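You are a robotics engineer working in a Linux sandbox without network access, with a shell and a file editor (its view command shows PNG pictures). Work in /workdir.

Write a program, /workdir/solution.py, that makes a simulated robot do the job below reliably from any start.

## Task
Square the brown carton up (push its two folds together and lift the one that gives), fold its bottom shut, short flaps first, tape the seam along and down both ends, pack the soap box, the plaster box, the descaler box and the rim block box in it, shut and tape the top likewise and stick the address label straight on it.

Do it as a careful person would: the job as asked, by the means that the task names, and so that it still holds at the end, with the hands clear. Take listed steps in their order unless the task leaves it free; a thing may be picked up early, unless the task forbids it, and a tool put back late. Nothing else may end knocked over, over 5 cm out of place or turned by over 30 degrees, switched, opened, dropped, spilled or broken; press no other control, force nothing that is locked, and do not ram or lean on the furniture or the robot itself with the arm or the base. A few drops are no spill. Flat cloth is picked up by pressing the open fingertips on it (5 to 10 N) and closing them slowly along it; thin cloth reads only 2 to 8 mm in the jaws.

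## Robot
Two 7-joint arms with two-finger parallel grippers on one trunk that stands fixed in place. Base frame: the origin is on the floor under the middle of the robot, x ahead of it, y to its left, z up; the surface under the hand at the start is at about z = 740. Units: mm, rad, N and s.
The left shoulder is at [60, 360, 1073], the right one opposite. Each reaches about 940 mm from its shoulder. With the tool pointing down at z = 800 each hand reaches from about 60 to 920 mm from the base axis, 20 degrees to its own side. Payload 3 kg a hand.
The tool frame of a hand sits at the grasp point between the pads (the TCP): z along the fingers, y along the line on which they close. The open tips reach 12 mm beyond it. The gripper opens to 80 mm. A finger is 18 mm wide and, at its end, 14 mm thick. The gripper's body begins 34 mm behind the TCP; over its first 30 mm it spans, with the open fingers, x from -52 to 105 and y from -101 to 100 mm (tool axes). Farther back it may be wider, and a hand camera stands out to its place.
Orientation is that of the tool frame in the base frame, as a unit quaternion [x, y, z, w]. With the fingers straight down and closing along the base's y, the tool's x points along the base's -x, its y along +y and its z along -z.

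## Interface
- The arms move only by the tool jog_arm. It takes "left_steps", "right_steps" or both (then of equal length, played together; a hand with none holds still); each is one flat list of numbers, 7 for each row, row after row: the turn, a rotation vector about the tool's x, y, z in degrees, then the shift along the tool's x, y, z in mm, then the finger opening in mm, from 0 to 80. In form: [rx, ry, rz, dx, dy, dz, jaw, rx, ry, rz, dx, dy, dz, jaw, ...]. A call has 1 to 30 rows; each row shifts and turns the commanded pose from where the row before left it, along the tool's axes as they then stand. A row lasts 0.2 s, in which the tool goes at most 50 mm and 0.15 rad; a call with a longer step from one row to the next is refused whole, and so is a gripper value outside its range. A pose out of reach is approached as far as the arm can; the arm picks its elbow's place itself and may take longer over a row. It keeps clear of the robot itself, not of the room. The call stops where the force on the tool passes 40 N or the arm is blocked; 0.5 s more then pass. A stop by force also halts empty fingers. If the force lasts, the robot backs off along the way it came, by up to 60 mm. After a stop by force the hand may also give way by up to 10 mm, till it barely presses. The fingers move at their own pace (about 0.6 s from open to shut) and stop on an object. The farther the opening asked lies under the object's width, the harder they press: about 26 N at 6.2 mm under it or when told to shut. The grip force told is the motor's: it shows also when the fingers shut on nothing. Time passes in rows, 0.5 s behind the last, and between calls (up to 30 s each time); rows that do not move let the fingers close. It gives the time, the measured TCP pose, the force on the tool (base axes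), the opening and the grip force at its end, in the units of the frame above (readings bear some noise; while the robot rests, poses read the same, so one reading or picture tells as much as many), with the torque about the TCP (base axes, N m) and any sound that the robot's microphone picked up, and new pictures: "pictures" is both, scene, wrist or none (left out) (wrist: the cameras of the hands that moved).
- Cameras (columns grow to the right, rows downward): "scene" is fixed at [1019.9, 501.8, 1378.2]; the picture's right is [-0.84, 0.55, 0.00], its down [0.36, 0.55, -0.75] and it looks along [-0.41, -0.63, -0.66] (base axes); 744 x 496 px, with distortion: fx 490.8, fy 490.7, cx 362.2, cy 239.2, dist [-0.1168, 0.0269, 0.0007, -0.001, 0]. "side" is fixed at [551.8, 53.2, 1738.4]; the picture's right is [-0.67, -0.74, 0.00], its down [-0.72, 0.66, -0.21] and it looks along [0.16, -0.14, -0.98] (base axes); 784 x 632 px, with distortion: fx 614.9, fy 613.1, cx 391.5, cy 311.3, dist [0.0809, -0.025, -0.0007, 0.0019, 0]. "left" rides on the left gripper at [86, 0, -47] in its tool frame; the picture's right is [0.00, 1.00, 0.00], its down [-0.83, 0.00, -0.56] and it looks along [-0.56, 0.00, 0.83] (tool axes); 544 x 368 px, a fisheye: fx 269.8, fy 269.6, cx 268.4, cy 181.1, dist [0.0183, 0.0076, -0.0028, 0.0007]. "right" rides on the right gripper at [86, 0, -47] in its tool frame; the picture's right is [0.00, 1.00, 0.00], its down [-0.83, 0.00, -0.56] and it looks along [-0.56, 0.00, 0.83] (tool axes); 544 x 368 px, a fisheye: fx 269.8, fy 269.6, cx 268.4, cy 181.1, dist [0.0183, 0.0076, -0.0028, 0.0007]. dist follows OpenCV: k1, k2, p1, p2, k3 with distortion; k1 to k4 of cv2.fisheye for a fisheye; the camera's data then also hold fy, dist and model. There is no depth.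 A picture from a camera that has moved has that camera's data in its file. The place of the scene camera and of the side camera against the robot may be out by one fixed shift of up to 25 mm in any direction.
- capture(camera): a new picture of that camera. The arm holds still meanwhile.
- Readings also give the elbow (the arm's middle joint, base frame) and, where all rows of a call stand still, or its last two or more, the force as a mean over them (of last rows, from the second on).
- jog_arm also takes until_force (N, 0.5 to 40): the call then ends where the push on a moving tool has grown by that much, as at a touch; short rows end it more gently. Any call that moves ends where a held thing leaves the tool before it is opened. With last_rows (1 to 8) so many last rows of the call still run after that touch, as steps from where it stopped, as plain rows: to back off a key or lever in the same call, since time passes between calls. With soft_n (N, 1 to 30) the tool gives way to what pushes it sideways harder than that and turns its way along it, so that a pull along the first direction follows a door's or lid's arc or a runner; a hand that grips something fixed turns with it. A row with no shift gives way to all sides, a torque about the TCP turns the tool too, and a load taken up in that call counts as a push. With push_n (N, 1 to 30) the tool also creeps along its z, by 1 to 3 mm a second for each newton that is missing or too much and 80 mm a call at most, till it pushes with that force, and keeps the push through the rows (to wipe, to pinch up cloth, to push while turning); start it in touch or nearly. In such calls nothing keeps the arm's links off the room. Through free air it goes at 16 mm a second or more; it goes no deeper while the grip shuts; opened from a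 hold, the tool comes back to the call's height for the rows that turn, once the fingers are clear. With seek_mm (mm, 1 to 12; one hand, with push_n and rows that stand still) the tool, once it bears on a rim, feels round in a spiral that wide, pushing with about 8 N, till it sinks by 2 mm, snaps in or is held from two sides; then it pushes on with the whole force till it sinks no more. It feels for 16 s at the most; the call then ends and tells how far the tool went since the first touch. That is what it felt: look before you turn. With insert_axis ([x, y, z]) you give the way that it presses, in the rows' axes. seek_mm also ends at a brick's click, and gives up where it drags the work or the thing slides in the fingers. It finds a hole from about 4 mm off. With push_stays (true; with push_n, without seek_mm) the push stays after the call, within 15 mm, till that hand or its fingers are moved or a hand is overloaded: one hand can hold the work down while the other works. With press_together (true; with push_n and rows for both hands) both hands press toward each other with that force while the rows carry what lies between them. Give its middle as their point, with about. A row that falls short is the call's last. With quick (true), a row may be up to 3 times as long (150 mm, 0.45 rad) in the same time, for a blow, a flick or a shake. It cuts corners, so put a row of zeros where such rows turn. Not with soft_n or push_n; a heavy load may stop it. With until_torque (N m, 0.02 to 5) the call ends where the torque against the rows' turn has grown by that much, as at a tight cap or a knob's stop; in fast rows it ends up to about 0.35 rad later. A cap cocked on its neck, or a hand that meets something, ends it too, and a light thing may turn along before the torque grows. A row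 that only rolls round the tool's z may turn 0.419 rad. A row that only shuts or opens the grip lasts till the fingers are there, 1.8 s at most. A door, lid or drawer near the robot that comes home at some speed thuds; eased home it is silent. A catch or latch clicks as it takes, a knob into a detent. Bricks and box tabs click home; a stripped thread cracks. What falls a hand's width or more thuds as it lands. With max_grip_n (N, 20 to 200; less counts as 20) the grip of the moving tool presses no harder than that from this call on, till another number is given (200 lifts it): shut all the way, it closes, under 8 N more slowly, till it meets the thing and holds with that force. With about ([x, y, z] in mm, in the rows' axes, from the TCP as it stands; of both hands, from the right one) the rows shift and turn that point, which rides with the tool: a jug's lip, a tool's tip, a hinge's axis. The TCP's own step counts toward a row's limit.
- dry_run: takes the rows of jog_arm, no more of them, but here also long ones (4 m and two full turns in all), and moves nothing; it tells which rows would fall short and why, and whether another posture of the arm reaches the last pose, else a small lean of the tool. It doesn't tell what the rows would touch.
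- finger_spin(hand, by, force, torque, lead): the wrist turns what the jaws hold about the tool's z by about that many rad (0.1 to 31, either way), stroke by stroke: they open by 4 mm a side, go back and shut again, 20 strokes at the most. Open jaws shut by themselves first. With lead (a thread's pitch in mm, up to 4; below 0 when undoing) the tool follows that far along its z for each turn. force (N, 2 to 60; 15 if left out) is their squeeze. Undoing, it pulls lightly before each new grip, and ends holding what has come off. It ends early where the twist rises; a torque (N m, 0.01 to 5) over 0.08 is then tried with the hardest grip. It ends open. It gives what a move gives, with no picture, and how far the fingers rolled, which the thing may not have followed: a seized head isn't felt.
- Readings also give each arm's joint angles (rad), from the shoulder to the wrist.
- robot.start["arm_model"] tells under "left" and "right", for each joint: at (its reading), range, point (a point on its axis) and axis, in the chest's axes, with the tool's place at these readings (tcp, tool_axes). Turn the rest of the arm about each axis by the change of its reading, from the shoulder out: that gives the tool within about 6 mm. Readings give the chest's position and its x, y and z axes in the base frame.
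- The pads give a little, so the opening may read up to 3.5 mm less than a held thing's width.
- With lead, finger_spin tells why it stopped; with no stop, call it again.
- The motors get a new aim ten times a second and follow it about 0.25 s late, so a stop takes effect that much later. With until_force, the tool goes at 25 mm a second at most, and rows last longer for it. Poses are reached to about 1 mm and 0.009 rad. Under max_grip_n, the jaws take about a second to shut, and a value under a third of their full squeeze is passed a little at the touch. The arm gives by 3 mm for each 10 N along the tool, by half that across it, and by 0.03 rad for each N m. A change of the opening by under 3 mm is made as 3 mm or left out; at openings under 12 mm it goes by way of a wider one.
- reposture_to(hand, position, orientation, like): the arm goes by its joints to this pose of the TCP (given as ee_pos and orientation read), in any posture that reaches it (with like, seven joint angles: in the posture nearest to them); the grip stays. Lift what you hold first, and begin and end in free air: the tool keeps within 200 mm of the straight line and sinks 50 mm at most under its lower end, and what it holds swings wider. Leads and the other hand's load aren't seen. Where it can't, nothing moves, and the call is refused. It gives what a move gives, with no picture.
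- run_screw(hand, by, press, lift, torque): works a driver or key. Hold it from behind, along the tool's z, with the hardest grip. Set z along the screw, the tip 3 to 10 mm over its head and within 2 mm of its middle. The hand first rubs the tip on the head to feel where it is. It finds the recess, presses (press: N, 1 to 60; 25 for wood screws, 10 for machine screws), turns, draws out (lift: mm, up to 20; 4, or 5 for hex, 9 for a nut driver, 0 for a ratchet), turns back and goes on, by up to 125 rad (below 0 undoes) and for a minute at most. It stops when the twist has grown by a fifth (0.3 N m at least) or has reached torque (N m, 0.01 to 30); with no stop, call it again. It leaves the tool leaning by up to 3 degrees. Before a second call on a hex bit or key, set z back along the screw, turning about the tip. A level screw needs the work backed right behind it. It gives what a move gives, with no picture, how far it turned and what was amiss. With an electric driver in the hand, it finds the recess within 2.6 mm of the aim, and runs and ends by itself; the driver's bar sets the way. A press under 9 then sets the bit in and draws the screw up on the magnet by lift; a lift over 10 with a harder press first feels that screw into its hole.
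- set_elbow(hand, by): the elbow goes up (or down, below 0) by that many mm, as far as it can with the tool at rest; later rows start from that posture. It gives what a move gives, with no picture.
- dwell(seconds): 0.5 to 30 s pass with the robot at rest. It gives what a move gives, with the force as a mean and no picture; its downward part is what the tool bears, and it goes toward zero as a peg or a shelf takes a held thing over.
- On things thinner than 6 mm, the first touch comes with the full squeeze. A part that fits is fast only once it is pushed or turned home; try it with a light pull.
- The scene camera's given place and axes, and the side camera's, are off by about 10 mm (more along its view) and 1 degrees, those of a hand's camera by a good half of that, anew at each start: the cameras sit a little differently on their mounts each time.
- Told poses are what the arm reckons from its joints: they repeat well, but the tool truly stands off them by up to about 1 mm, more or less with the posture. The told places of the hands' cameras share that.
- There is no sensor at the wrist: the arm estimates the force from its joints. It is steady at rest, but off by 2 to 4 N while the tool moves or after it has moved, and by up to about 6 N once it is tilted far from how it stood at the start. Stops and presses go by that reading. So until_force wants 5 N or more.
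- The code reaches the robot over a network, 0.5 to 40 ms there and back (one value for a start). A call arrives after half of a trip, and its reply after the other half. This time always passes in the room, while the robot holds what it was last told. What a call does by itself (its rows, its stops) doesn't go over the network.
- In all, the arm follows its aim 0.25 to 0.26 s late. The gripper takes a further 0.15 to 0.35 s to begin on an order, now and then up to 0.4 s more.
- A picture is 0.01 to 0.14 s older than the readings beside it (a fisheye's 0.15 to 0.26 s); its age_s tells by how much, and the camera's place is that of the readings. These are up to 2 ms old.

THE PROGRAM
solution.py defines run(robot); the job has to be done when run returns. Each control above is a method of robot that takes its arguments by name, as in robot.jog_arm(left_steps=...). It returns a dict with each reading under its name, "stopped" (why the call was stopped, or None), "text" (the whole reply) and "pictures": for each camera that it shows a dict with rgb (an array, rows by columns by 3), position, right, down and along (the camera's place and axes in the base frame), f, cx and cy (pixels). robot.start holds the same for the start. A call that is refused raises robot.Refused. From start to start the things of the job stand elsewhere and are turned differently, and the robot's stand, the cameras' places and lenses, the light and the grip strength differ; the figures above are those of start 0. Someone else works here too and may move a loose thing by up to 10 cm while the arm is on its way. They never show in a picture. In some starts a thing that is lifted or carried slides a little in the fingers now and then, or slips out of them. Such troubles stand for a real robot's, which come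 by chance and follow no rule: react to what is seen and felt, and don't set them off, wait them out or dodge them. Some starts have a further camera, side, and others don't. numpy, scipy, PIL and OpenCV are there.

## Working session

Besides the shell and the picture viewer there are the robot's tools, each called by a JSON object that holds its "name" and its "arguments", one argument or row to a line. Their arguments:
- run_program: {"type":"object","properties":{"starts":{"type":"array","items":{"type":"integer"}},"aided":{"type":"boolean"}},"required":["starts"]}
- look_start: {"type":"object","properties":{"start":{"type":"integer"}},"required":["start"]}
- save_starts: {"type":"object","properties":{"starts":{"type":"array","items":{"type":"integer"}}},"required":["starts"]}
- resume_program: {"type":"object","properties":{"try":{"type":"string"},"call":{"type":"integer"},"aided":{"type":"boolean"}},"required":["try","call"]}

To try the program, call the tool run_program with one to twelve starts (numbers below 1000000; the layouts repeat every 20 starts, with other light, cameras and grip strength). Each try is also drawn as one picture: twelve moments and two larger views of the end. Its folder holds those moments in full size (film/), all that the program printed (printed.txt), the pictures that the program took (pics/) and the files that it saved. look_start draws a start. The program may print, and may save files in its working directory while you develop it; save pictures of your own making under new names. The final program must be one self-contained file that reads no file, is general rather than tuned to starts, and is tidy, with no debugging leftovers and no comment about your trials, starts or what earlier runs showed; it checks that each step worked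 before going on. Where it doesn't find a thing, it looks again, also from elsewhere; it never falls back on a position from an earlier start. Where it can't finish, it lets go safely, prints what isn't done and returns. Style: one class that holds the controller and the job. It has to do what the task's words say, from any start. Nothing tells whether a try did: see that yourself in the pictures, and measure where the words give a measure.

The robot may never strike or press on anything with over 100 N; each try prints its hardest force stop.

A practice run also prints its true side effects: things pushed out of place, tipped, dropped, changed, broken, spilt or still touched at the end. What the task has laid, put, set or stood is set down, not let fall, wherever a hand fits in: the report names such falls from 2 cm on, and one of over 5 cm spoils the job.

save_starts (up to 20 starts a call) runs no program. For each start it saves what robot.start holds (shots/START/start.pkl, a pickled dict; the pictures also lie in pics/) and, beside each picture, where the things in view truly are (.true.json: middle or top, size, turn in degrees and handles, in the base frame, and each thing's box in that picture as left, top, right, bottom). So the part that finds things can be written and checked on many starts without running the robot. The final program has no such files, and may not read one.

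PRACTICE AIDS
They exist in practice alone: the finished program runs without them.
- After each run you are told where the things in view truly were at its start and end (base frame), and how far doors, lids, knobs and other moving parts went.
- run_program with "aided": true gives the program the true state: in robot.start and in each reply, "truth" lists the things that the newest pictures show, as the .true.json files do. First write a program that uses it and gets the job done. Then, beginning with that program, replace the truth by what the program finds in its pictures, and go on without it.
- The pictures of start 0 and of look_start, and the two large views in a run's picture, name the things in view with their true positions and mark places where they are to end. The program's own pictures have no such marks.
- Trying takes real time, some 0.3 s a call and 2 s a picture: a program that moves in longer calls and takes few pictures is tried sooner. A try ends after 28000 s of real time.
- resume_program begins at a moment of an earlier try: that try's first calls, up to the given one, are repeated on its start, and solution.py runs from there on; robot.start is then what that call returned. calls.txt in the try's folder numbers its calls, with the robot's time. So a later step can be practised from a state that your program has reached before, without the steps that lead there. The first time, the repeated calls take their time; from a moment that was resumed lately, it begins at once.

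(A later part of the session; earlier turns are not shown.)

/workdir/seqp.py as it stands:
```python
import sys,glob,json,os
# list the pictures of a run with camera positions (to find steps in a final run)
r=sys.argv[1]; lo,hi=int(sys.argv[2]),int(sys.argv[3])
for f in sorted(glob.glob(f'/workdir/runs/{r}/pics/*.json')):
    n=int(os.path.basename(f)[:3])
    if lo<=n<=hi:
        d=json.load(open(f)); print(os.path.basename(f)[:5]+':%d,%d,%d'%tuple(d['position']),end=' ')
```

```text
truly, parts that move: brown carton front bottom flap turns from 90 (shut) to 0 (open) degrees: 0 at the start, -0.4 to 90.3 on the way, 90 at the end; brown carton left bottom flap turns from 90 (shut) to 0 (open) degrees: 0 at the start, 0 to 128.5 on the way, 89.7 at the end; brown carton back bottom flap turns from 90 (shut) to 0 (open) degrees: 0 at the start, -1.6 to 90.3 on the way, 90 at the end; brown carton left wall turns from 90 (shut) to 0 (open) degrees: 2 at the start, 2 to 126.4 on the way, 87.7 at the end; brown carton back wall turns from 90 (shut) to 0 (open) degrees: 178 at the start, 53.6 to 178 on the way, 92.3 at the end; brown carton left top flap turns from 90 (shut) to 0 (open) degrees: 0 at the start, 0 to 136.1 on the way, 90 at the end; brown carton front top flap turns from 90 (shut) to 0 (open) degrees: 0 at the start, -1.7 to 90.3 on the way, 90.3 at the end; brown carton back top flap turns from 90 (shut) to 0 (open) degrees: 0 at the start, -1.5 to 90.3 on the way, 90.2 at the end
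The job is done.

start 443: the program ran to its end; ended at 764 s after 386 calls; force stops 0; side effects: none; picture: runs/129_start443/film.png
truly, at the start (base frame, mm): brown carton middle [738.0, -201.0, 742.0], turned -91.0 degrees; soap box middle [785.0, 3.0, 755.0], turned -68.0 degrees; brown carton inside top [693.0, -201.0, 828.0], turned -91.0 degrees; plaster box middle [767.0, 138.0, 753.0], turned -103.0 degrees; descaler box middle [666.0, 27.0, 757.0], turned -90.0 degrees; rim block box middle [640.0, 200.0, 756.0], turned -115.0 degrees; address label middle [895.0, 99.0, 815.0], turned -88.0 degrees; brown carton back bottom flap middle [641.0, -370.0, 752.0], turned to 0.0 degrees (shut 90.0, open 0.0); brown carton front bottom flap middle [644.0, -200.0, 742.0], turned to 0.0 degrees (shut 90.0, open 0.0); brown carton left bottom flap middle [648.0, -165.0, 749.0], turned to 0.0 degrees (shut 90.0, open 0.0); brown carton back wall middle [734.0, -371.0, 752.0], turned to 178.0 degrees (shut 90.0, open 0.0); brown carton right bottom flap middle [644.0, -405.0, 745.0], turned to -0.0 degrees (shut 90.0, open 0.0); brown carton left wall middle [738.0, -166.0, 749.0], turned to 2.0 degrees (shut 90.0, open 0.0); brown carton right wall middle [734.0, -407.0, 745.0], turned to 2.0 degrees (shut 90.0, open 0.0); brown carton back top flap middle [828.0, -373.0, 752.0], turned to 0.0 degrees (shut 90.0, open 0.0); brown carton front top flap middle [831.0, -203.0, 742.0], turned to 0.0 degrees (shut 90.0, open 0.0)
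truly, at the end (base frame, mm): brown carton middle [666.0, -50.0, 792.0], turned -20.0 degrees; soap box middle [819.0, -87.0, 755.0], turned -68.0 degrees; brown carton inside top [636.0, -131.0, 748.0], turned -20.0 degrees; plaster box middle [630.0, -157.0, 791.0], turned -110.0 degrees; descaler box middle [629.0, -157.0, 761.0], turned -110.0 degrees; rim block box middle [714.0, -187.0, 763.0], turned -110.0 degrees; address label middle [895.0, 99.0, 815.0], turned -88.0 degrees; brown carton front top flap middle [666.0, -50.0, 886.0], turned to -0.1 degrees (shut 90.0, open 0.0); brown carton left top flap middle [524.0, -90.0, 882.0], turned to 0.0 degrees (shut 90.0, open 0.0); brown carton back top flap middle [611.0, -214.0, 886.0], turned to 0.7 degrees (shut 90.0, open 0.0); brown carton left wall middle [524.0, -90.0, 792.0], turned to 88.2 degrees (shut 90.0, open 0.0); brown carton back wall middle [610.0, -215.0, 792.0], turned to 91.8 degrees (shut 90.0, open 0.0); brown carton right top flap middle [752.0, -174.0, 882.0], turned to 1.2 degrees (shut 90.0, open 0.0); brown carton front bottom flap middle [651.0, -91.0, 742.0], turned to 90.1 degrees (shut 90.0, open 0.0); brown carton left bottom flap middle [565.0, -104.0, 746.0], turned to 89.9 degrees (shut 90.0, open 0.0); brown carton right wall middle [752.0, -175.0, 792.0], turned to 88.2 degrees (shut 90.0, open 0.0)
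truly, parts that move: brown carton back bottom flap turns from 90 (shut) to 0 (open) degrees: 0 at the start, -0.8 to 90.3 on the way, 90.1 at the end; brown carton front bottom flap turns from 90 (shut) to 0 (open) degrees: 0 at the start, -0.4 to 90.3 on the way, 90.1 at the end; brown carton left bottom flap turns from 90 (shut) to 0 (open) degrees: 0 at the start, 0 to 126.2 on the way, 89.9 at the end; brown carton back wall turns from 90 (shut) to 0 (open) degrees: 178 at the start, 53.6 to 178 on the way, 91.8 at the end; brown carton right bottom flap turns from 90 (shut) to 0 (open) degrees: -0 at the start, -0 to 136.1 on the way, 89.9 at the end; brown carton left wall turns from 90 (shut) to 0 (open) degrees: 2 at the start, 2 to 126.4 on the way, 88.2 at the end; brown carton right wall turns from 90 (shut) to 0 (open) degrees: 2 at the start, 2 to 126.4 on the way, 88.2 at the end; brown carton back top flap turns from 90 (shut) to 0 (open) degrees: 0 at the start, -1.3 to 1.7 on the way, 0.7 at the end
Trouble: there is no room to take a box
Trouble: there is no room to take a box
Trouble: there is no room to take a box
Trouble: there is no room to take a box
Trouble: there is no room to take a box
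Trouble: there is no room to take a box
Not done: pack the soap box, slide the carton out, fold the short top flaps, fold the long top flaps, tape the top, put the tape gun back, peel the label, stick the label on

start 444: the program ran to its end; ended at 979 s after 457 calls; force stops 0; side effects: none; picture: runs/129_start444/film.png
truly, at the start (base frame, mm): brown carton middle [705.0, -167.0, 742.0], turned -78.0 degrees; soap box middle [725.0, 38.0, 755.0], turned -60.0 degrees; brown carton inside top [661.0, -176.0, 828.0], turned -78.0 degrees; plaster box middle [792.0, 183.0, 753.0], turned -109.0 degrees; descaler box middle [621.0, 26.0, 757.0], turned -116.0 degrees; rim block box middle [675.0, 163.0, 756.0], turned -75.0 degrees; address label middle [895.0, 44.0, 815.0], turned -108.0 degrees; brown carton left bottom flap middle [609.0, -151.0, 749.0], turned to 0.0 degrees (shut 90.0, open 0.0); brown carton front bottom flap middle [613.0, -186.0, 742.0], turned to 0.0 degrees (shut 90.0, open 0.0); brown carton back bottom flap middle [649.0, -353.0, 752.0], turned to 0.0 degrees (shut 90.0, open 0.0); brown carton left wall middle [697.0, -132.0, 749.0], turned to 2.0 degrees (shut 90.0, open 0.0); brown carton right bottom flap middle [660.0, -386.0, 745.0], turned to -0.0 degrees (shut 90.0, open 0.0); brown carton back wall middle [741.0, -333.0, 752.0], turned to 178.0 degrees (shut 90.0, open 0.0); brown carton right wall middle [748.0, -367.0, 745.0], turned to 2.0 degrees (shut 90.0, open 0.0); brown carton left top flap middle [785.0, -113.0, 749.0], turned to 0.0 degrees (shut 90.0, open 0.0); brown carton front top flap middle [796.0, -147.0, 742.0], turned to 0.0 degrees (shut 90.0, open 0.0)
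truly, at the end (base frame, mm): brown carton middle [702.0, -98.0, 792.0], turned -18.0 degrees; soap box middle [671.0, -206.0, 818.0], turned -108.0 degrees; brown carton inside top [675.0, -181.0, 748.0], turned -18.0 degrees; plaster box middle [671.0, -208.0, 790.0], turned -108.0 degrees; descaler box middle [669.0, -208.0, 760.0], turned -108.0 degrees; rim block box middle [745.0, -235.0, 763.0], turned -110.0 degrees; address label middle [691.0, -138.0, 845.0], turned -108.0 degrees; brown carton back top flap middle [667.0, -224.0, 843.0], turned to 90.2 degrees (shut 90.0, open 0.0); brown carton back wall middle [653.0, -265.0, 792.0], turned to 92.2 degrees (shut 90.0, open 0.0); brown carton front top flap middle [689.0, -139.0, 843.0], turned to 90.3 degrees (shut 90.0, open 0.0); brown carton left top flap middle [604.0, -155.0, 839.0], turned to 90.0 degrees (shut 90.0, open 0.0); brown carton right top flap middle [752.0, -208.0, 839.0], turned to 90.0 degrees (shut 90.0, open 0.0); brown carton left wall middle [562.0, -143.0, 792.0], turned to 87.8 degrees (shut 90.0, open 0.0); brown carton back bottom flap middle [667.0, -224.0, 742.0], turned to 90.0 degrees (shut 90.0, open 0.0); brown carton right wall middle [793.0, -220.0, 792.0], turned to 87.8 degrees (shut 90.0, open 0.0); red tape gun middle [789.0, -589.0, 769.0], turned 12.0 degrees
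truly, parts that move: brown carton left bottom flap turns from 90 (shut) to 0 (open) degrees: 0 at the start, 0 to 129.8 on the way, 89.7 at the end; brown carton front bottom flap turns from 90 (shut) to 0 (open) degrees: 0 at the start, -0.7 to 90.3 on the way, 90 at the end; brown carton back bottom flap turns from 90 (shut) to 0 (open) degrees: 0 at the start, -0.9 to 90.3 on the way, 90 at the end; brown carton left wall turns from 90 (shut) to 0 (open) degrees: 2 at the start, 2 to 126.1 on the way, 87.8 at the end; brown carton right bottom flap turns from 90 (shut) to 0 (open) degrees: -0 at the start, -0 to 135.7 on the way, 89.7 at the end; brown carton back wall turns from 90 (shut) to 0 (open) degrees: 178 at the start, 53.9 to 178 on the way, 92.2 at the end; brown carton right wall turns from 90 (shut) to 0 (open) degrees: 2 at the start, 2 to 126.1 on the way, 87.8 at the end; brown carton left top flap turns from 90 (shut) to 0 (open) degrees: 0 at the start, 0 to 133.9 on the way, 90 at the end
The job is done.

start 445: the program ran to its end; ended at 1017 s after 471 calls; force stops 0; side effects: none; picture: runs/129_start445/film.png
truly, at the start (base frame, mm): brown carton middle [751.0, -165.0, 742.0], turned -107.0 degrees; soap box middle [765.0, 46.0, 755.0], turned -81.0 degrees; brown carton inside top [708.0, -152.0, 828.0], turned -107.0 degrees; plaster box middle [757.0, 210.0, 753.0], turned -95.0 degrees; descaler box middle [644.0, 52.0, 757.0], turned -124.0 degrees; rim block box middle [666.0, 182.0, 756.0], turned -79.0 degrees; address label middle [883.0, 73.0, 815.0], turned -61.0 degrees; brown carton back bottom flap middle [612.0, -300.0, 752.0], turned to 0.0 degrees (shut 90.0, open 0.0); brown carton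 right bottom flap middle [605.0, -334.0, 745.0], turned to -0.0 degrees (shut 90.0, open 0.0); brown carton back wall middle [702.0, -327.0, 752.0], turned to 178.0 degrees (shut 90.0, open 0.0); brown carton front bottom flap middle [661.0, -137.0, 742.0], turned to 0.0 degrees (shut 90.0, open 0.0); brown carton left bottom flap middle [675.0, -105.0, 749.0], turned to 0.0 degrees (shut 90.0, open 0.0); label feeder middle [905.0, 86.0, 777.0], turned -61.0 degrees; brown carton left wall middle [761.0, -131.0, 749.0], turned to 2.0 degrees (shut 90.0, open 0.0)
truly, at the end (base frame, mm): brown carton middle [699.0, -98.0, 792.0], turned -19.0 degrees; soap box middle [662.0, -205.0, 818.0], turned -109.0 degrees; brown carton inside top [671.0, -180.0, 748.0], turned -19.0 degrees; descaler box middle [660.0, -205.0, 760.0], turned -109.0 degrees; rim block box middle [746.0, -234.0, 763.0], turned -109.0 degrees; address label middle [686.0, -139.0, 845.0], turned -109.0 degrees; brown carton back top flap middle [658.0, -222.0, 843.0], turned to 90.2 degrees (shut 90.0, open 0.0); brown carton back wall middle [644.0, -262.0, 792.0], turned to 90.7 degrees (shut 90.0, open 0.0); brown carton front top flap middle [685.0, -138.0, 843.0], turned to 90.2 degrees (shut 90.0, open 0.0); brown carton left top flap middle [597.0, -154.0, 839.0], turned to 90.0 degrees (shut 90.0, open 0.0); brown carton right top flap middle [746.0, -206.0, 839.0], turned to 90.0 degrees (shut 90.0, open 0.0); brown carton left wall middle [556.0, -141.0, 792.0], turned to 89.3 degrees (shut 90.0, open 0.0); brown carton back bottom flap middle [658.0, -222.0, 742.0], turned to 90.0 degrees (shut 90.0, open 0.0); brown carton right wall middle [787.0, -220.0, 792.0], turned to 89.3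 degrees (shut 90.0, open 0.0); red tape gun middle [792.0, -584.0, 769.0], turned 10.0 degrees; brown carton left bottom flap middle [597.0, -154.0, 745.0], turned to 89.7 degrees (shut 90.0, open 0.0)
truly, parts that move: brown carton back bottom flap turns from 90 (shut) to 0 (open) degrees: 0 at the start, -0.9 to 90.3 on the way, 90 at the end; brown carton right bottom flap turns from 90 (shut) to 0 (open) degrees: -0 at the start, -0.1 to 136.6 on the way, 89.7 at the end; brown carton back wall turns from 90 (shut) to 0 (open) degrees: 178 at the start, 53.7 to 178 on the way, 90.7 at the end; brown carton front bottom flap turns from 90 (shut) to 0 (open) degrees: 0 at the start, -0.4 to 90.3 on the way, 90 at the end; brown carton left bottom flap turns from 90 (shut) to 0 (open) degrees: 0 at the start, 0 to 127.9 on the way, 89.7 at the end; brown carton left wall turns from 90 (shut) to 0 (open) degrees: 2 at the start, 2 to 126.3 on the way, 89.3 at the end; brown carton back top flap turns from 90 (shut) to 0 (open) degrees: 0 at the start, -1.3 to 90.3 on the way, 90.2 at the end; brown carton front top flap turns from 90 (shut) to 0 (open) degrees: 0 at the start, -1.8 to 90.3 on the way, 90.2 at the end
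The job is done.

start 446: the program ran to its end; ended at 997 s after 467 calls; force stops 0; side effects: none; picture: runs/129_start446/film.png
truly, at the start (base frame, mm): brown carton middle [759.0, -212.0, 742.0], turned -95.0 degrees; soap box middle [704.0, 48.0, 755.0], turned -94.0 degrees; brown carton inside top [715.0, -208.0, 828.0], turned -95.0 degrees; plaster box middle [789.0, 116.0, 753.0], turned -88.0 degrees; descaler box middle [613.0, 24.0, 757.0], turned -91.0 degrees; rim block box middle [670.0, 204.0, 756.0], turned -65.0 degrees; address label middle [897.0, 140.0, 815.0], turned -66.0 degrees; brown carton back bottom flap middle [650.0, -372.0, 752.0], turned to 0.0 degrees (shut 90.0, open 0.0); brown carton right bottom flap middle [650.0, -408.0, 745.0], turned to -0.0 degrees (shut 90.0, open 0.0); brown carton front bottom flap middle [666.0, -203.0, 742.0], turned to 0.0 degrees (shut 90.0, open 0.0); brown carton left bottom flap middle [673.0, -169.0, 749.0], turned to 0.0 degrees (shut 90.0, open 0.0); brown carton back wall middle [743.0, -381.0, 752.0], turned to 178.0 degrees (shut 90.0, open 0.0); brown carton right wall middle [740.0, -416.0, 745.0], turned to 2.0 degrees (shut 90.0, open 0.0); label feeder middle [921.0, 150.0, 777.0], turned -66.0 degrees; brown carton left wall middle [762.0, -177.0, 749.0], turned to 2.0 degrees (shut 90.0, open 0.0)
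truly, at the end (base frame, mm): brown carton middle [706.0, -100.0, 792.0], turned -19.0 degrees; soap box middle [671.0, -207.0, 818.0], turned -109.0 degrees; brown carton inside top [678.0, -182.0, 748.0], turned -19.0 degrees; plaster box middle [671.0, -208.0, 790.0], turned -109.0 degrees; descaler box middle [670.0, -208.0, 760.0], turned -109.0 degrees; rim block box middle [757.0, -237.0, 763.0], turned -109.0 degrees; address label middle [695.0, -139.0, 845.0], turned -108.0 degrees; brown carton back top flap middle [669.0, -225.0, 843.0], turned to 90.2 degrees (shut 90.0, open 0.0); brown carton back wall middle [654.0, -266.0, 792.0], turned to 91.9 degrees (shut 90.0, open 0.0); brown carton front top flap middle [692.0, -141.0, 843.0], turned to 90.3 degrees (shut 90.0, open 0.0); brown carton left top flap middle [606.0, -156.0, 839.0], turned to 90.0 degrees (shut 90.0, open 0.0); brown carton right top flap middle [754.0, -210.0, 839.0], turned to 90.0 degrees (shut 90.0, open 0.0); brown carton left wall middle [565.0, -143.0, 792.0], turned to 88.1 degrees (shut 90.0, open 0.0); brown carton back bottom flap middle [669.0, -225.0, 742.0], turned to 90.0 degrees (shut 90.0, open 0.0); brown carton right wall middle [795.0, -223.0, 792.0], turned to 88.1 degrees (shut 90.0, open 0.0); red tape gun middle [795.0, -584.0, 769.0], turned 10.0 degrees
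truly, parts that move: brown carton back bottom flap turns from 90 (shut) to 0 (open) degrees: 0 at the start, -0.5 to 90.3 on the way, 90 at the end; brown carton right bottom flap turns from 90 (shut) to 0 (open) degrees: -0 at the start, -0.1 to 138.7 on the way, 89.7 at the end; brown carton front bottom flap turns from 90 (shut) to 0 (open) degrees: 0 at the start, 0 to 90.3 on the way, 90 at the end; brown carton left bottom flap turns from 90 (shut) to 0 (open) degrees: 0 at the start, 0 to 126.9 on the way, 89.7 at the end; brown carton back wall turns from 90 (shut) to 0 (open) degrees: 178 at the start, 53.7 to 178 on the way, 91.9 at the end; brown carton right wall turns from 90 (shut) to 0 (open) degrees: 2 at the start, 2 to 126.3 on the way, 88.1 at the end; brown carton left wall turns from 90 (shut) to 0 (open) degrees: 2 at the start, 2 to 126.3 on the way, 88.1 at the end; brown carton back top flap turns from 90 (shut) to 0 (open) degrees: 0 at the start, -1.5 to 90.3 on the way, 90.2 at the end
The job is done.

start 447: the program ran to its end; ended at 1100 s after 520 calls; force stops 0; side effects: none; picture: runs/129_start447/film.png
truly, at the start (base frame, mm): brown carton middle [737.0, -208.0, 742.0], turned -106.0 degrees; soap box middle [791.0, 51.0, 755.0], turned -98.0 degrees; brown carton inside top [694.0, -196.0, 828.0], turned -106.0 degrees; plaster box middle [790.0, 188.0, 753.0], turned -75.0 degrees; descaler box middle [669.0, 31.0, 757.0], turned -85.0 degrees; rim block box middle [675.0, 164.0, 756.0], turned -102.0 degrees; address label middle [912.0, 109.0, 815.0], turned -54.0 degrees; brown carton back bottom flap middle [599.0, -345.0, 752.0], turned to 0.0 degrees (shut 90.0, open 0.0); brown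 carton right bottom flap middle [593.0, -380.0, 745.0], turned to -0.0 degrees (shut 90.0, open 0.0); brown carton front bottom flap middle [647.0, -182.0, 742.0], turned to 0.0 degrees (shut 90.0, open 0.0); brown carton left bottom flap middle [661.0, -150.0, 749.0], turned to 0.0 degrees (shut 90.0, open 0.0); brown carton back wall middle [690.0, -372.0, 752.0], turned to 178.0 degrees (shut 90.0, open 0.0); brown carton right wall middle [680.0, -405.0, 745.0], turned to 2.0 degrees (shut 90.0, open 0.0); brown carton left wall middle [747.0, -175.0, 749.0], turned to 2.0 degrees (shut 90.0, open 0.0); brown carton back top flap middle [780.0, -398.0, 752.0], turned to 0.0 degrees (shut 90.0, open 0.0); brown carton right top flap middle [766.0, -430.0, 745.0], turned to -0.0 degrees (shut 90.0, open 0.0)
truly, at the end (base frame, mm): brown carton middle [702.0, -97.0, 792.0], turned -19.0 degrees; soap box middle [667.0, -205.0, 818.0], turned -109.0 degrees; brown carton inside top [673.0, -179.0, 748.0], turned -19.0 degrees; plaster box middle [667.0, -204.0, 790.0], turned -109.0 degrees; descaler box middle [665.0, -205.0, 760.0], turned -109.0 degrees; rim block box middle [747.0, -234.0, 763.0], turned -109.0 degrees; address label middle [690.0, -138.0, 845.0], turned -109.0 degrees; brown carton back top flap middle [661.0, -222.0, 843.0], turned to 90.2 degrees (shut 90.0, open 0.0); brown carton back wall middle [647.0, -262.0, 792.0], turned to 90.7 degrees (shut 90.0, open 0.0); brown carton front top flap middle [688.0, -138.0, 843.0], turned to 90.3 degrees (shut 90.0, open 0.0); brown carton left top flap middle [600.0, -154.0, 839.0], turned to 90.0 degrees (shut 90.0, open 0.0); brown carton right top flap middle [749.0, -206.0, 839.0], turned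 to 90.0 degrees (shut 90.0, open 0.0); brown carton left wall middle [559.0, -141.0, 792.0], turned to 89.3 degrees (shut 90.0, open 0.0); brown carton back bottom flap middle [661.0, -222.0, 742.0], turned to 90.0 degrees (shut 90.0, open 0.0); brown carton right wall middle [790.0, -219.0, 792.0], turned to 89.3 degrees (shut 90.0, open 0.0); red tape gun middle [784.0, -583.0, 769.0], turned 9.0 degrees
truly, parts that move: brown carton back bottom flap turns from 90 (shut) to 0 (open) degrees: 0 at the start, -0.5 to 90.3 on the way, 90 at the end; brown carton right bottom flap turns from 90 (shut) to 0 (open) degrees: -0 at the start, -0.1 to 134.2 on the way, 89.7 at the end; brown carton front bottom flap turns from 90 (shut) to 0 (open) degrees: 0 at the start, -0.6 to 90.3 on the way, 90 at the end; brown carton left bottom flap turns from 90 (shut) to 0 (open) degrees: 0 at the start, 0 to 128.3 on the way, 89.7 at the end; brown carton back wall turns from 90 (shut) to 0 (open) degrees: 178 at the start, 53.3 to 178 on the way, 90.7 at the end; brown carton right wall turns from 90 (shut) to 0 (open) degrees: 2 at the start, 2 to 126.7 on the way, 89.3 at the end; brown carton left wall turns from 90 (shut) to 0 (open) degrees: 2 at the start, 2 to 126.7 on the way, 89.3 at the end; brown carton back top flap turns from 90 (shut) to 0 (open) degrees: 0 at the start, -1.3 to 90.3 on the way, 90.2 at the end
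Trouble: stopped in row 13 (right hand): the held thing left the tool; the commanded pose is now the measured one
Trouble: stopped in row 11 (right hand): the held thing left the tool; the commanded pose is now the measured one
The job is done.

start 448: the program ran to its end; ended at 1042 s after 493 calls; force stops 0; side effects: none; picture: runs/129_start448/film.png
truly, at the start (base frame, mm): brown carton middle [760.0, -165.0, 742.0], turned -90.0 degrees; soap box middle [770.0, 40.0, 755.0], turned -87.0 degrees; brown carton inside top [715.0, -165.0, 828.0], turned -90.0 degrees; plaster box middle [770.0, 165.0, 753.0], turned -94.0 degrees; descaler box middle [675.0, 40.0, 757.0], turned -92.0 degrees; rim block box middle [675.0, 165.0, 756.0], turned -85.0 degrees; address label middle [895.0, 70.0, 815.0], turned -90.0 degrees; brown carton back bottom flap middle [666.0, -335.0, 752.0], turned to 0.0 degrees (shut 90.0, open 0.0); brown carton back wall middle [760.0, -335.0, 752.0], turned to 178.0 degrees (shut 90.0, open 0.0); brown carton front bottom flap middle [666.0, -165.0, 742.0], turned to 0.0 degrees (shut 90.0, open 0.0); brown carton left bottom flap middle [670.0, -130.0, 749.0], turned to 0.0 degrees (shut 90.0, open 0.0); brown carton left wall middle [760.0, -130.0, 749.0], turned to 2.0 degrees (shut 90.0, open 0.0); brown carton back top flap middle [854.0, -335.0, 752.0], turned to 0.0 degrees (shut 90.0, open 0.0); red tape gun middle [784.0, -586.0, 769.0], turned 10.0 degrees
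truly, at the end (base frame, mm): brown carton middle [706.0, -101.0, 792.0], turned -20.0 degrees; soap box middle [665.0, -205.0, 818.0], turned -110.0 degrees; brown carton inside top [677.0, -182.0, 748.0], turned -20.0 degrees; plaster box middle [666.0, -208.0, 790.0], turned -109.0 degrees; descaler box middle [665.0, -208.0, 760.0], turned -109.0 degrees; rim block box middle [743.0, -238.0, 763.0], turned -111.0 degrees; address label middle [690.0, -140.0, 845.0], turned -109.0 degrees; brown carton back top flap middle [664.0, -224.0, 843.0], turned to 90.2 degrees (shut 90.0, open 0.0); brown carton back wall middle [649.0, -265.0, 792.0], turned to 90.6 degrees (shut 90.0, open 0.0); brown carton front top flap middle [691.0, -141.0, 843.0], turned to 90.3 degrees (shut 90.0, open 0.0); brown carton left top flap middle [603.0, -156.0, 839.0], turned to 90.0 degrees (shut 90.0, open 0.0); brown carton right top flap middle [751.0, -209.0, 839.0], turned to 90.0 degrees (shut 90.0, open 0.0); brown carton left wall middle [563.0, -142.0, 792.0], turned to 89.4 degrees (shut 90.0, open 0.0); brown carton back bottom flap middle [664.0, -224.0, 742.0], turned to 90.0 degrees (shut 90.0, open 0.0); brown carton right wall middle [792.0, -224.0, 792.0], turned to 89.4 degrees (shut 90.0, open 0.0); red tape gun middle [798.0, -581.0, 769.0], turned 10.0 degrees
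truly, parts that move: brown carton back bottom flap turns from 90 (shut) to 0 (open) degrees: 0 at the start, -1 to 90.3 on the way, 90 at the end; brown carton back wall turns from 90 (shut) to 0 (open) degrees: 178 at the start, 54.1 to 178 on the way, 90.6 at the end; brown carton front bottom flap turns from 90 (shut) to 0 (open) degrees: 0 at the start, -0.6 to 90.3 on the way, 90 at the end; brown carton left bottom flap turns from 90 (shut) to 0 (open) degrees: 0 at the start, 0 to 129.6 on the way, 89.7 at the end; brown carton left wall turns from 90 (shut) to 0 (open) degrees: 2 at the start, 2 to 125.9 on the way, 89.4 at the end; brown carton back top flap turns from 90 (shut) to 0 (open) degrees: 0 at the start, -2.4 to 90.3 on the way, 90.2 at the end; brown carton left top flap turns from 90 (shut) to 0 (open) degrees: 0 at the start, 0 to 135.7 on the way, 90 at the end; brown carton front top flap turns from 90 (shut) to 0 (open) degrees: 0 at the start, -2.9 to 90.3 on the way, 90.3 at the end
The job is done.

start 460: the program ran to its end; ended at 1028 s after 475 calls; force stops 0; side effects: none; picture: runs/129_start460/film.png
truly, at the start (base frame, mm): brown carton middle [680.0, -180.0, 742.0], turned -81.0 degrees; soap box middle [728.0, 57.0, 755.0], turned -89.0 degrees; brown carton inside top [636.0, -187.0, 828.0], turned -81.0 degrees; plaster box middle [777.0, 214.0, 753.0], turned -114.0 degrees; descaler box middle [619.0, 26.0, 757.0], turned -101.0 degrees; rim block box middle [644.0, 204.0, 756.0], turned -86.0 degrees; address label middle [892.0, 103.0, 815.0], turned -102.0 degrees; brown carton front bottom flap middle [588.0, -195.0, 742.0], turned to 0.0 degrees (shut 90.0, open 0.0); brown carton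 left bottom flap middle [586.0, -160.0, 749.0], turned to 0.0 degrees (shut 90.0, open 0.0); brown carton back bottom flap middle [614.0, -363.0, 752.0], turned to 0.0 degrees (shut 90.0, open 0.0); brown carton left wall middle [675.0, -146.0, 749.0], turned to 2.0 degrees (shut 90.0, open 0.0); brown carton right bottom flap middle [624.0, -397.0, 745.0], turned to -0.0 degrees (shut 90.0, open 0.0); brown carton back wall middle [707.0, -348.0, 752.0], turned to 178.0 degrees (shut 90.0, open 0.0); brown carton right wall middle [713.0, -383.0, 745.0], turned to 2.0 degrees (shut 90.0, open 0.0); brown carton left top flap middle [763.0, -131.0, 749.0], turned to 0.0 degrees (shut 90.0, open 0.0); brown carton front top flap middle [773.0, -166.0, 742.0], turned to 0.0 degrees (shut 90.0, open 0.0)
truly, at the end (base frame, mm): brown carton middle [710.0, -102.0, 792.0], turned -21.0 degrees; soap box middle [668.0, -208.0, 818.0], turned -111.0 degrees; brown carton inside top [679.0, -183.0, 748.0], turned -21.0 degrees; plaster box middle [667.0, -208.0, 790.0], turned -111.0 degrees; descaler box middle [665.0, -206.0, 760.0], turned -111.0 degrees; rim block box middle [749.0, -237.0, 763.0], turned -112.0 degrees; address label middle [696.0, -140.0, 845.0], turned -110.0 degrees; brown carton back top flap middle [665.0, -225.0, 843.0], turned to 90.2 degrees (shut 90.0, open 0.0); brown carton back wall middle [650.0, -265.0, 792.0], turned to 90.6 degrees (shut 90.0, open 0.0); brown carton left top flap middle [606.0, -155.0, 839.0], turned to 90.0 degrees (shut 90.0, open 0.0); brown carton front top flap middle [695.0, -142.0, 843.0], turned to 90.3 degrees (shut 90.0, open 0.0); brown carton right top flap middle [754.0, -211.0, 839.0], turned to 90.0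 degrees (shut 90.0, open 0.0); brown carton left wall middle [566.0, -141.0, 792.0], turned to 89.4 degrees (shut 90.0, open 0.0); brown carton back bottom flap middle [665.0, -225.0, 742.0], turned to 90.0 degrees (shut 90.0, open 0.0); brown carton right wall middle [794.0, -226.0, 792.0], turned to 89.4 degrees (shut 90.0, open 0.0); red tape gun middle [783.0, -588.0, 769.0], turned 11.0 degrees
truly, parts that move: brown carton front bottom flap turns from 90 (shut) to 0 (open) degrees: 0 at the start, 0 to 90.3 on the way, 90 at the end; brown carton left bottom flap turns from 90 (shut) to 0 (open) degrees: 0 at the start, 0 to 124.8 on the way, 89.7 at the end; brown carton back bottom flap turns from 90 (shut) to 0 (open) degrees: 0 at the start, -0.8 to 90.3 on the way, 90 at the end; brown carton left wall turns from 90 (shut) to 0 (open) degrees: 2 at the start, 2 to 126.7 on the way, 89.4 at the end; brown carton right bottom flap turns from 90 (shut) to 0 (open) degrees: -0 at the start, -0.1 to 137.1 on the way, 89.7 at the end; brown carton back wall turns from 90 (shut) to 0 (open) degrees: 178 at the start, 53.3 to 178 on the way, 90.6 at the end; brown carton right wall turns from 90 (shut) to 0 (open) degrees: 2 at the start, 2 to 126.7 on the way, 89.4 at the end; brown carton left top flap turns from 90 (shut) to 0 (open) degrees: 0 at the start, 0 to 135.5 on the way, 90 at the end
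The job is done.

start 480: the program ran to its end; ended at 1054 s after 491 calls; force stops 0; side effects: none; picture: runs/129_start480/film.png
truly, at the start (base frame, mm): brown carton middle [680.0, -180.0, 742.0], turned -81.0 degrees; soap box middle [728.0, 57.0, 755.0], turned -89.0 degrees; brown carton inside top [636.0, -187.0, 828.0], turned -81.0 degrees; plaster box middle [777.0, 214.0, 753.0], turned -114.0 degrees; descaler box middle [619.0, 26.0, 757.0], turned -101.0 degrees; rim block box middle [644.0, 204.0, 756.0], turned -86.0 degrees; address label middle [892.0, 103.0, 815.0], turned -102.0 degrees; brown carton back bottom flap middle [614.0, -363.0, 752.0], turned to 0.0 degrees (shut 90.0, open 0.0); brown carton front bottom flap middle [588.0, -195.0, 742.0], turned to 0.0 degrees (shut 90.0, open 0.0); brown carton left bottom flap middle [586.0, -160.0, 749.0], turned to 0.0 degrees (shut 90.0, open 0.0); brown carton right bottom flap middle [624.0, -397.0, 745.0], turned to -0.0 degrees (shut 90.0, open 0.0); brown carton back wall middle [707.0, -348.0, 752.0], turned to 178.0 degrees (shut 90.0, open 0.0); brown carton left wall middle [675.0, -146.0, 749.0], turned to 2.0 degrees (shut 90.0, open 0.0); brown carton right wall middle [713.0, -383.0, 745.0], turned to 2.0 degrees (shut 90.0, open 0.0); brown carton back top flap middle [800.0, -333.0, 752.0], turned to 0.0 degrees (shut 90.0, open 0.0); brown carton front top flap middle [773.0, -166.0, 742.0], turned to 0.0 degrees (shut 90.0, open 0.0)
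truly, at the end (base frame, mm): brown carton middle [709.0, -102.0, 792.0], turned -20.0 degrees; soap box middle [670.0, -208.0, 818.0], turned -111.0 degrees; brown carton inside top [679.0, -183.0, 748.0], turned -20.0 degrees; plaster box middle [669.0, -209.0, 790.0], turned -110.0 degrees; descaler box middle [669.0, -210.0, 760.0], turned -110.0 degrees; rim block box middle [749.0, -241.0, 763.0], turned -112.0 degrees; address label middle [697.0, -143.0, 845.0], turned -110.0 degrees; brown carton back top flap middle [666.0, -225.0, 843.0], turned to 90.2 degrees (shut 90.0, open 0.0); brown carton back wall middle [651.0, -265.0, 792.0], turned to 90.7 degrees (shut 90.0, open 0.0); brown carton left top flap middle [606.0, -156.0, 839.0], turned to 90.0 degrees (shut 90.0, open 0.0); brown carton front top flap middle [694.0, -142.0, 843.0], turned to 90.3 degrees (shut 90.0, open 0.0); brown carton right top flap middle [754.0, -211.0, 839.0], turned to 90.0 degrees (shut 90.0, open 0.0); brown carton left wall middle [566.0, -141.0, 792.0], turned to 89.3 degrees (shut 90.0, open 0.0); brown carton back bottom flap middle [666.0, -225.0, 742.0], turned to 90.0 degrees (shut 90.0, open 0.0); brown carton right wall middle [794.0, -226.0, 792.0], turned to 89.3 degrees (shut 90.0, open 0.0); red tape gun middle [787.0, -587.0, 769.0], turned 10.0 degrees
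truly, parts that move: brown carton back bottom flap turns from 90 (shut) to 0 (open) degrees: 0 at the start, -1.2 to 90.3 on the way, 90 at the end; brown carton front bottom flap turns from 90 (shut) to 0 (open) degrees: 0 at the start, -0.3 to 90.3 on the way, 90 at the end; brown carton left bottom flap turns from 90 (shut) to 0 (open) degrees: 0 at the start, 0 to 128.1 on the way, 89.7 at the end; brown carton right bottom flap turns from 90 (shut) to 0 (open) degrees: -0 at the start, -0 to 136.2 on the way, 89.7 at the end; brown carton back wall turns from 90 (shut) to 0 (open) degrees: 178 at the start, 53.9 to 178 on the way, 90.7 at the end; brown carton left wall turns from 90 (shut) to 0 (open) degrees: 2 at the start, 2 to 126.1 on the way, 89.3 at the end; brown carton right wall turns from 90 (shut) to 0 (open) degrees: 2 at the start, 2 to 126.1 on the way, 89.3 at the end; brown carton back top flap turns from 90 (shut) to 0 (open) degrees: 0 at the start, -1.4 to 90.3 on the way, 90.2 at the end
The job is done.

start 465: the program ran to its end; ended at 1177 s after 564 calls; force stops 0; side effects: none; picture: runs/129_start465/film.png
truly, at the start (base frame, mm): brown carton middle [751.0, -165.0, 742.0], turned -107.0 degrees; soap box middle [765.0, 46.0, 755.0], turned -81.0 degrees; brown carton inside top [708.0, -152.0, 828.0], turned -107.0 degrees; plaster box middle [757.0, 210.0, 753.0], turned -95.0 degrees; descaler box middle [644.0, 52.0, 757.0], turned -124.0 degrees; rim block box middle [666.0, 182.0, 756.0], turned -79.0 degrees; address label middle [883.0, 73.0, 815.0], turned -61.0 degrees; brown carton back bottom flap middle [612.0, -300.0, 752.0], turned to 0.0 degrees (shut 90.0, open 0.0); brown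 carton right bottom flap middle [605.0, -334.0, 745.0], turned to -0.0 degrees (shut 90.0, open 0.0); brown carton front bottom flap middle [661.0, -137.0, 742.0], turned to 0.0 degrees (shut 90.0, open 0.0); brown carton back wall middle [702.0, -327.0, 752.0], turned to 178.0 degrees (shut 90.0, open 0.0); brown carton left bottom flap middle [675.0, -105.0, 749.0], turned to 0.0 degrees (shut 90.0, open 0.0); brown carton right wall middle [691.0, -361.0, 745.0], turned to 2.0 degrees (shut 90.0, open 0.0); label feeder middle [905.0, 86.0, 777.0], turned -61.0 degrees; brown carton left wall middle [761.0, -131.0, 749.0], turned to 2.0 degrees (shut 90.0, open 0.0); brown carton back top flap middle [791.0, -354.0, 752.0], turned to 0.0 degrees (shut 90.0, open 0.0)
truly, at the end (base frame, mm): brown carton middle [708.0, -101.0, 792.0], turned -19.0 degrees; soap box middle [671.0, -207.0, 818.0], turned -109.0 degrees; brown carton inside top [680.0, -183.0, 748.0], turned -19.0 degrees; plaster box middle [673.0, -208.0, 790.0], turned -109.0 degrees; descaler box middle [672.0, -208.0, 760.0], turned -108.0 degrees; rim block box middle [749.0, -237.0, 763.0], turned -110.0 degrees; address label middle [695.0, -139.0, 845.0], turned -108.0 degrees; brown carton back top flap middle [670.0, -225.0, 843.0], turned to 90.2 degrees (shut 90.0, open 0.0); brown carton back wall middle [656.0, -266.0, 792.0], turned to 91.3 degrees (shut 90.0, open 0.0); brown carton front top flap middle [694.0, -142.0, 843.0], turned to 90.3 degrees (shut 90.0, open 0.0); brown carton left top flap middle [607.0, -158.0, 839.0], turned to 90.0 degrees (shut 90.0, open 0.0); brown carton right top flap middle [756.0, -209.0, 839.0], turned to 90.0 degrees (shut 90.0, open 0.0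); brown carton left wall middle [566.0, -145.0, 792.0], turned to 88.7 degrees (shut 90.0, open 0.0); brown carton back bottom flap middle [670.0, -225.0, 742.0], turned to 90.0 degrees (shut 90.0, open 0.0); brown carton right wall middle [797.0, -222.0, 792.0], turned to 88.7 degrees (shut 90.0, open 0.0); red tape gun middle [796.0, -584.0, 769.0], turned 10.0 degrees
truly, parts that move: brown carton back bottom flap turns from 90 (shut) to 0 (open) degrees: 0 at the start, -1.3 to 90.3 on the way, 90 at the end; brown carton right bottom flap turns from 90 (shut) to 0 (open) degrees: -0 at the start, -0 to 136.9 on the way, 89.7 at the end; brown carton front bottom flap turns from 90 (shut) to 0 (open) degrees: 0 at the start, -0.4 to 90.3 on the way, 90 at the end; brown carton back wall turns from 90 (shut) to 0 (open) degrees: 178 at the start, 53.3 to 178 on the way, 91.3 at the end; brown carton left bottom flap turns from 90 (shut) to 0 (open) degrees: 0 at the start, 0 to 126.8 on the way, 89.7 at the end; brown carton right wall turns from 90 (shut) to 0 (open) degrees: 2 at the start, 2 to 126.7 on the way, 88.7 at the end; brown carton left wall turns from 90 (shut) to 0 (open) degrees: 2 at the start, 2 to 126.7 on the way, 88.7 at the end; brown carton back top flap turns from 90 (shut) to 0 (open) degrees: 0 at the start, -2.9 to 90.3 on the way, 90.2 at the end
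Trouble: the tape gun is no longer there
Trouble: the tape gun is no longer there
Trouble: the rim block box is not between the fingers
Trouble: the tape gun is no longer there
Trouble: the tape gun is no longer there
The job is done.
```

```bash
cd /workdir; python3 seqp.py 129_start443 195 999; echo; echo; python3 seqp.py 129_start465 100 999; echo; echo; python3 seqp.py 129_start445 200 400; python3 vf.py /tmp/a.png 129_start{440,441,442,444,445,446} >/dev/null; python3 vf.py /tmp/b.png 129_start{447,448,460,480,465} > /dev/null
```

```text
198_l:465,-70,1049 201_r:853,-367,1037 220_l:499,60,1090 220_r:499,-390,1089 225_l:618,109,1057 227_l:623,255,1057 232_l:676,278,873 240_r:499,-459,1089 249_l:652,-87,1017 249_r:499,-459,1089 255_l:655,-85,1017 255_r:499,-459,1089 259_l:618,107,1057 261_l:622,252,1057 266_l:664,110,876 274_r:499,-459,1089 282_l:656,-81,1019 282_r:499,-459,1089 286_l:618,107,1058 288_l:623,253,1058 298_l:618,111,1057 300_l:623,256,1056 305_l:733,261,867 313_r:499,-458,1090 321_l:659,-73,1017 321_r:499,-459,1090 324_l:618,110,1057 326_l:623,255,1057 336_l:618,109,1057 338_l:622,255,1057 340_l:541,99,1080 342_l:672,-18,1062 350_l:498,60,1091 350_r:499,-390,1091 354_l:618,109,1057 356_l:623,255,1057 358_l:541,100,1079 360_l:672,-19,1062 368_l:498,60,1091 368_r:500,-389,1090 372_l:619,110,1058 374_l:623,255,1058 376_l:542,99,1081 378_l:673,-18,1062 385_l:498,60,1091 385_r:499,-389,1090 390_l:618,109,1056 392_l:623,255,1057 394_l:542,99,1080 396_l:673,-18,1062 403_l:498,60,1090 403_r:499,-389,1091 407_l:618,109,1056 409_l:622,255,1057 412_l:541,99,1080 414_l:672,-18,1061 421_l:498,61,1090 421_r:500,-389,1090 425_l:618,109,1056 427_l:623,255,1057 429_l:541,99,1080 431_l:673,-18,1062 

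111_l:496,62,1172 111_r:499,-389,1176 116_r:528,-454,1072 118_r:588,-586,1051 120_r:653,-625,865 128_l:496,61,1173 128_r:499,-389,1174 133_r:529,-453,1072 135_r:588,-585,1052 137_r:653,-624,864 145_l:495,62,1172 145_r:500,-390,1174 150_r:528,-452,1072 152_r:588,-585,1053 154_r:652,-626,866 165_l:493,-104,1078 167_l:531,-120,1092 172_l:528,-118,963 232_l:460,-69,1047 236_r:855,-357,1037 257_l:497,62,1088 257_r:499,-390,1090 262_l:615,109,1054 264_l:620,257,1055 270_l:647,269,872 282_l:496,62,1087 282_r:500,-389,1090 287_l:615,109,1054 289_l:620,256,1055 294_l:628,353,871 302_r:499,-460,1088 311_l:653,-81,1015 311_r:499,-460,1088 317_l:654,-78,1015 317_r:499,-460,1088 320_l:615,108,1056 322_l:620,255,1056 328_l:692,123,874 335_r:499,-460,1088 344_l:664,-74,1016 344_r:499,-460,1088 347_l:615,109,1055 349_l:621,256,1055 354_l:765,297,866 362_r:499,-460,1088 370_l:664,-69,1014 370_r:499,-460,1088 373_l:614,107,1054 375_l:618,255,1054 385_l:614,109,1054 387_l:619,257,1054 392_l:644,157,869 400_r:499,-460,1088 407_l:665,-65,1016 407_r:499,-460,1088 417_l:497,61,1088 417_r:499,-389,1089 431_l:496,61,1089 431_r:499,-390,1091 436_l:640,99,1008 436_r:589,-373,1048 438_l:501,-59,999 438_r:815,-292,1000 442_l:510,-63,999 442_r:804,-287,1001 445_l:648,126,913 445_r:696,-128,1111 448_l:648,125,913 448_r:692,-134,937 458_l:639,103,949 458_r:496,-260,1047 469_l:496,61,1089 469_r:499,-390,1090 473_r:528,-452,1072 475_r:588,-584,1052 477_r:658,-621,865 484_l:496,62,1087 484_r:499,-390,1089 488_r:528,-452,1072 490_r:587,-585,1051 492_r:656,-622,864 499_l:496,61,1088 499_r:500,-389,1090 504_r:527,-454,1072 506_r:589,-585,1052 508_r:659,-623,866 517_l:486,-122,994 519_l:524,-134,1007 524_l:524,-133,879 586_l:451,-86,962 589_r:859,-358,953 595_l:615,110,1055 597_l:621,258,1055 599_l:729,88,886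 604_l:714,80,1026 622_l:664,-37,994 

211_l:455,-85,1049 215_r:859,-357,1037 233_l:499,60,1089 233_r:499,-390,1089 238_l:619,110,1056 240_l:623,255,1056 245_l:647,268,874 253_r:499,-460,1088 262_l:653,-87,1018 262_r:499,-460,1088 268_l:654,-85,1019 268_r:499,-460,1088 271_l:618,109,1059 274_l:623,255,1059 279_l:690,123,877 287_r:500,-460,1088 295_l:656,-84,1018 295_r:499,-460,1088 298_l:619,107,1058 300_l:624,254,1058 306_l:763,295,869 313_r:499,-460,1088 322_l:657,-83,1016 322_r:499,-460,1088 325_l:619,108,1056 327_l:625,254,1056 337_l:618,110,1057 339_l:624,257,1057 344_l:632,152,872 352_r:499,-460,1088 359_l:656,-82,1018 359_r:499,-460,1088 368_l:497,60,1090 368_r:499,-390,1089 380_l:498,62,1089 380_r:499,-390,1090 384_l:644,101,1009 384_r:584,-371,1048 386_l:499,-57,999 386_r:815,-291,1001 390_l:507,-65,1001 390_r:803,-285,1001 394_l:642,130,916 394_r:690,-124,1111 397_l:642,130,916 397_r:688,-131,937 
```

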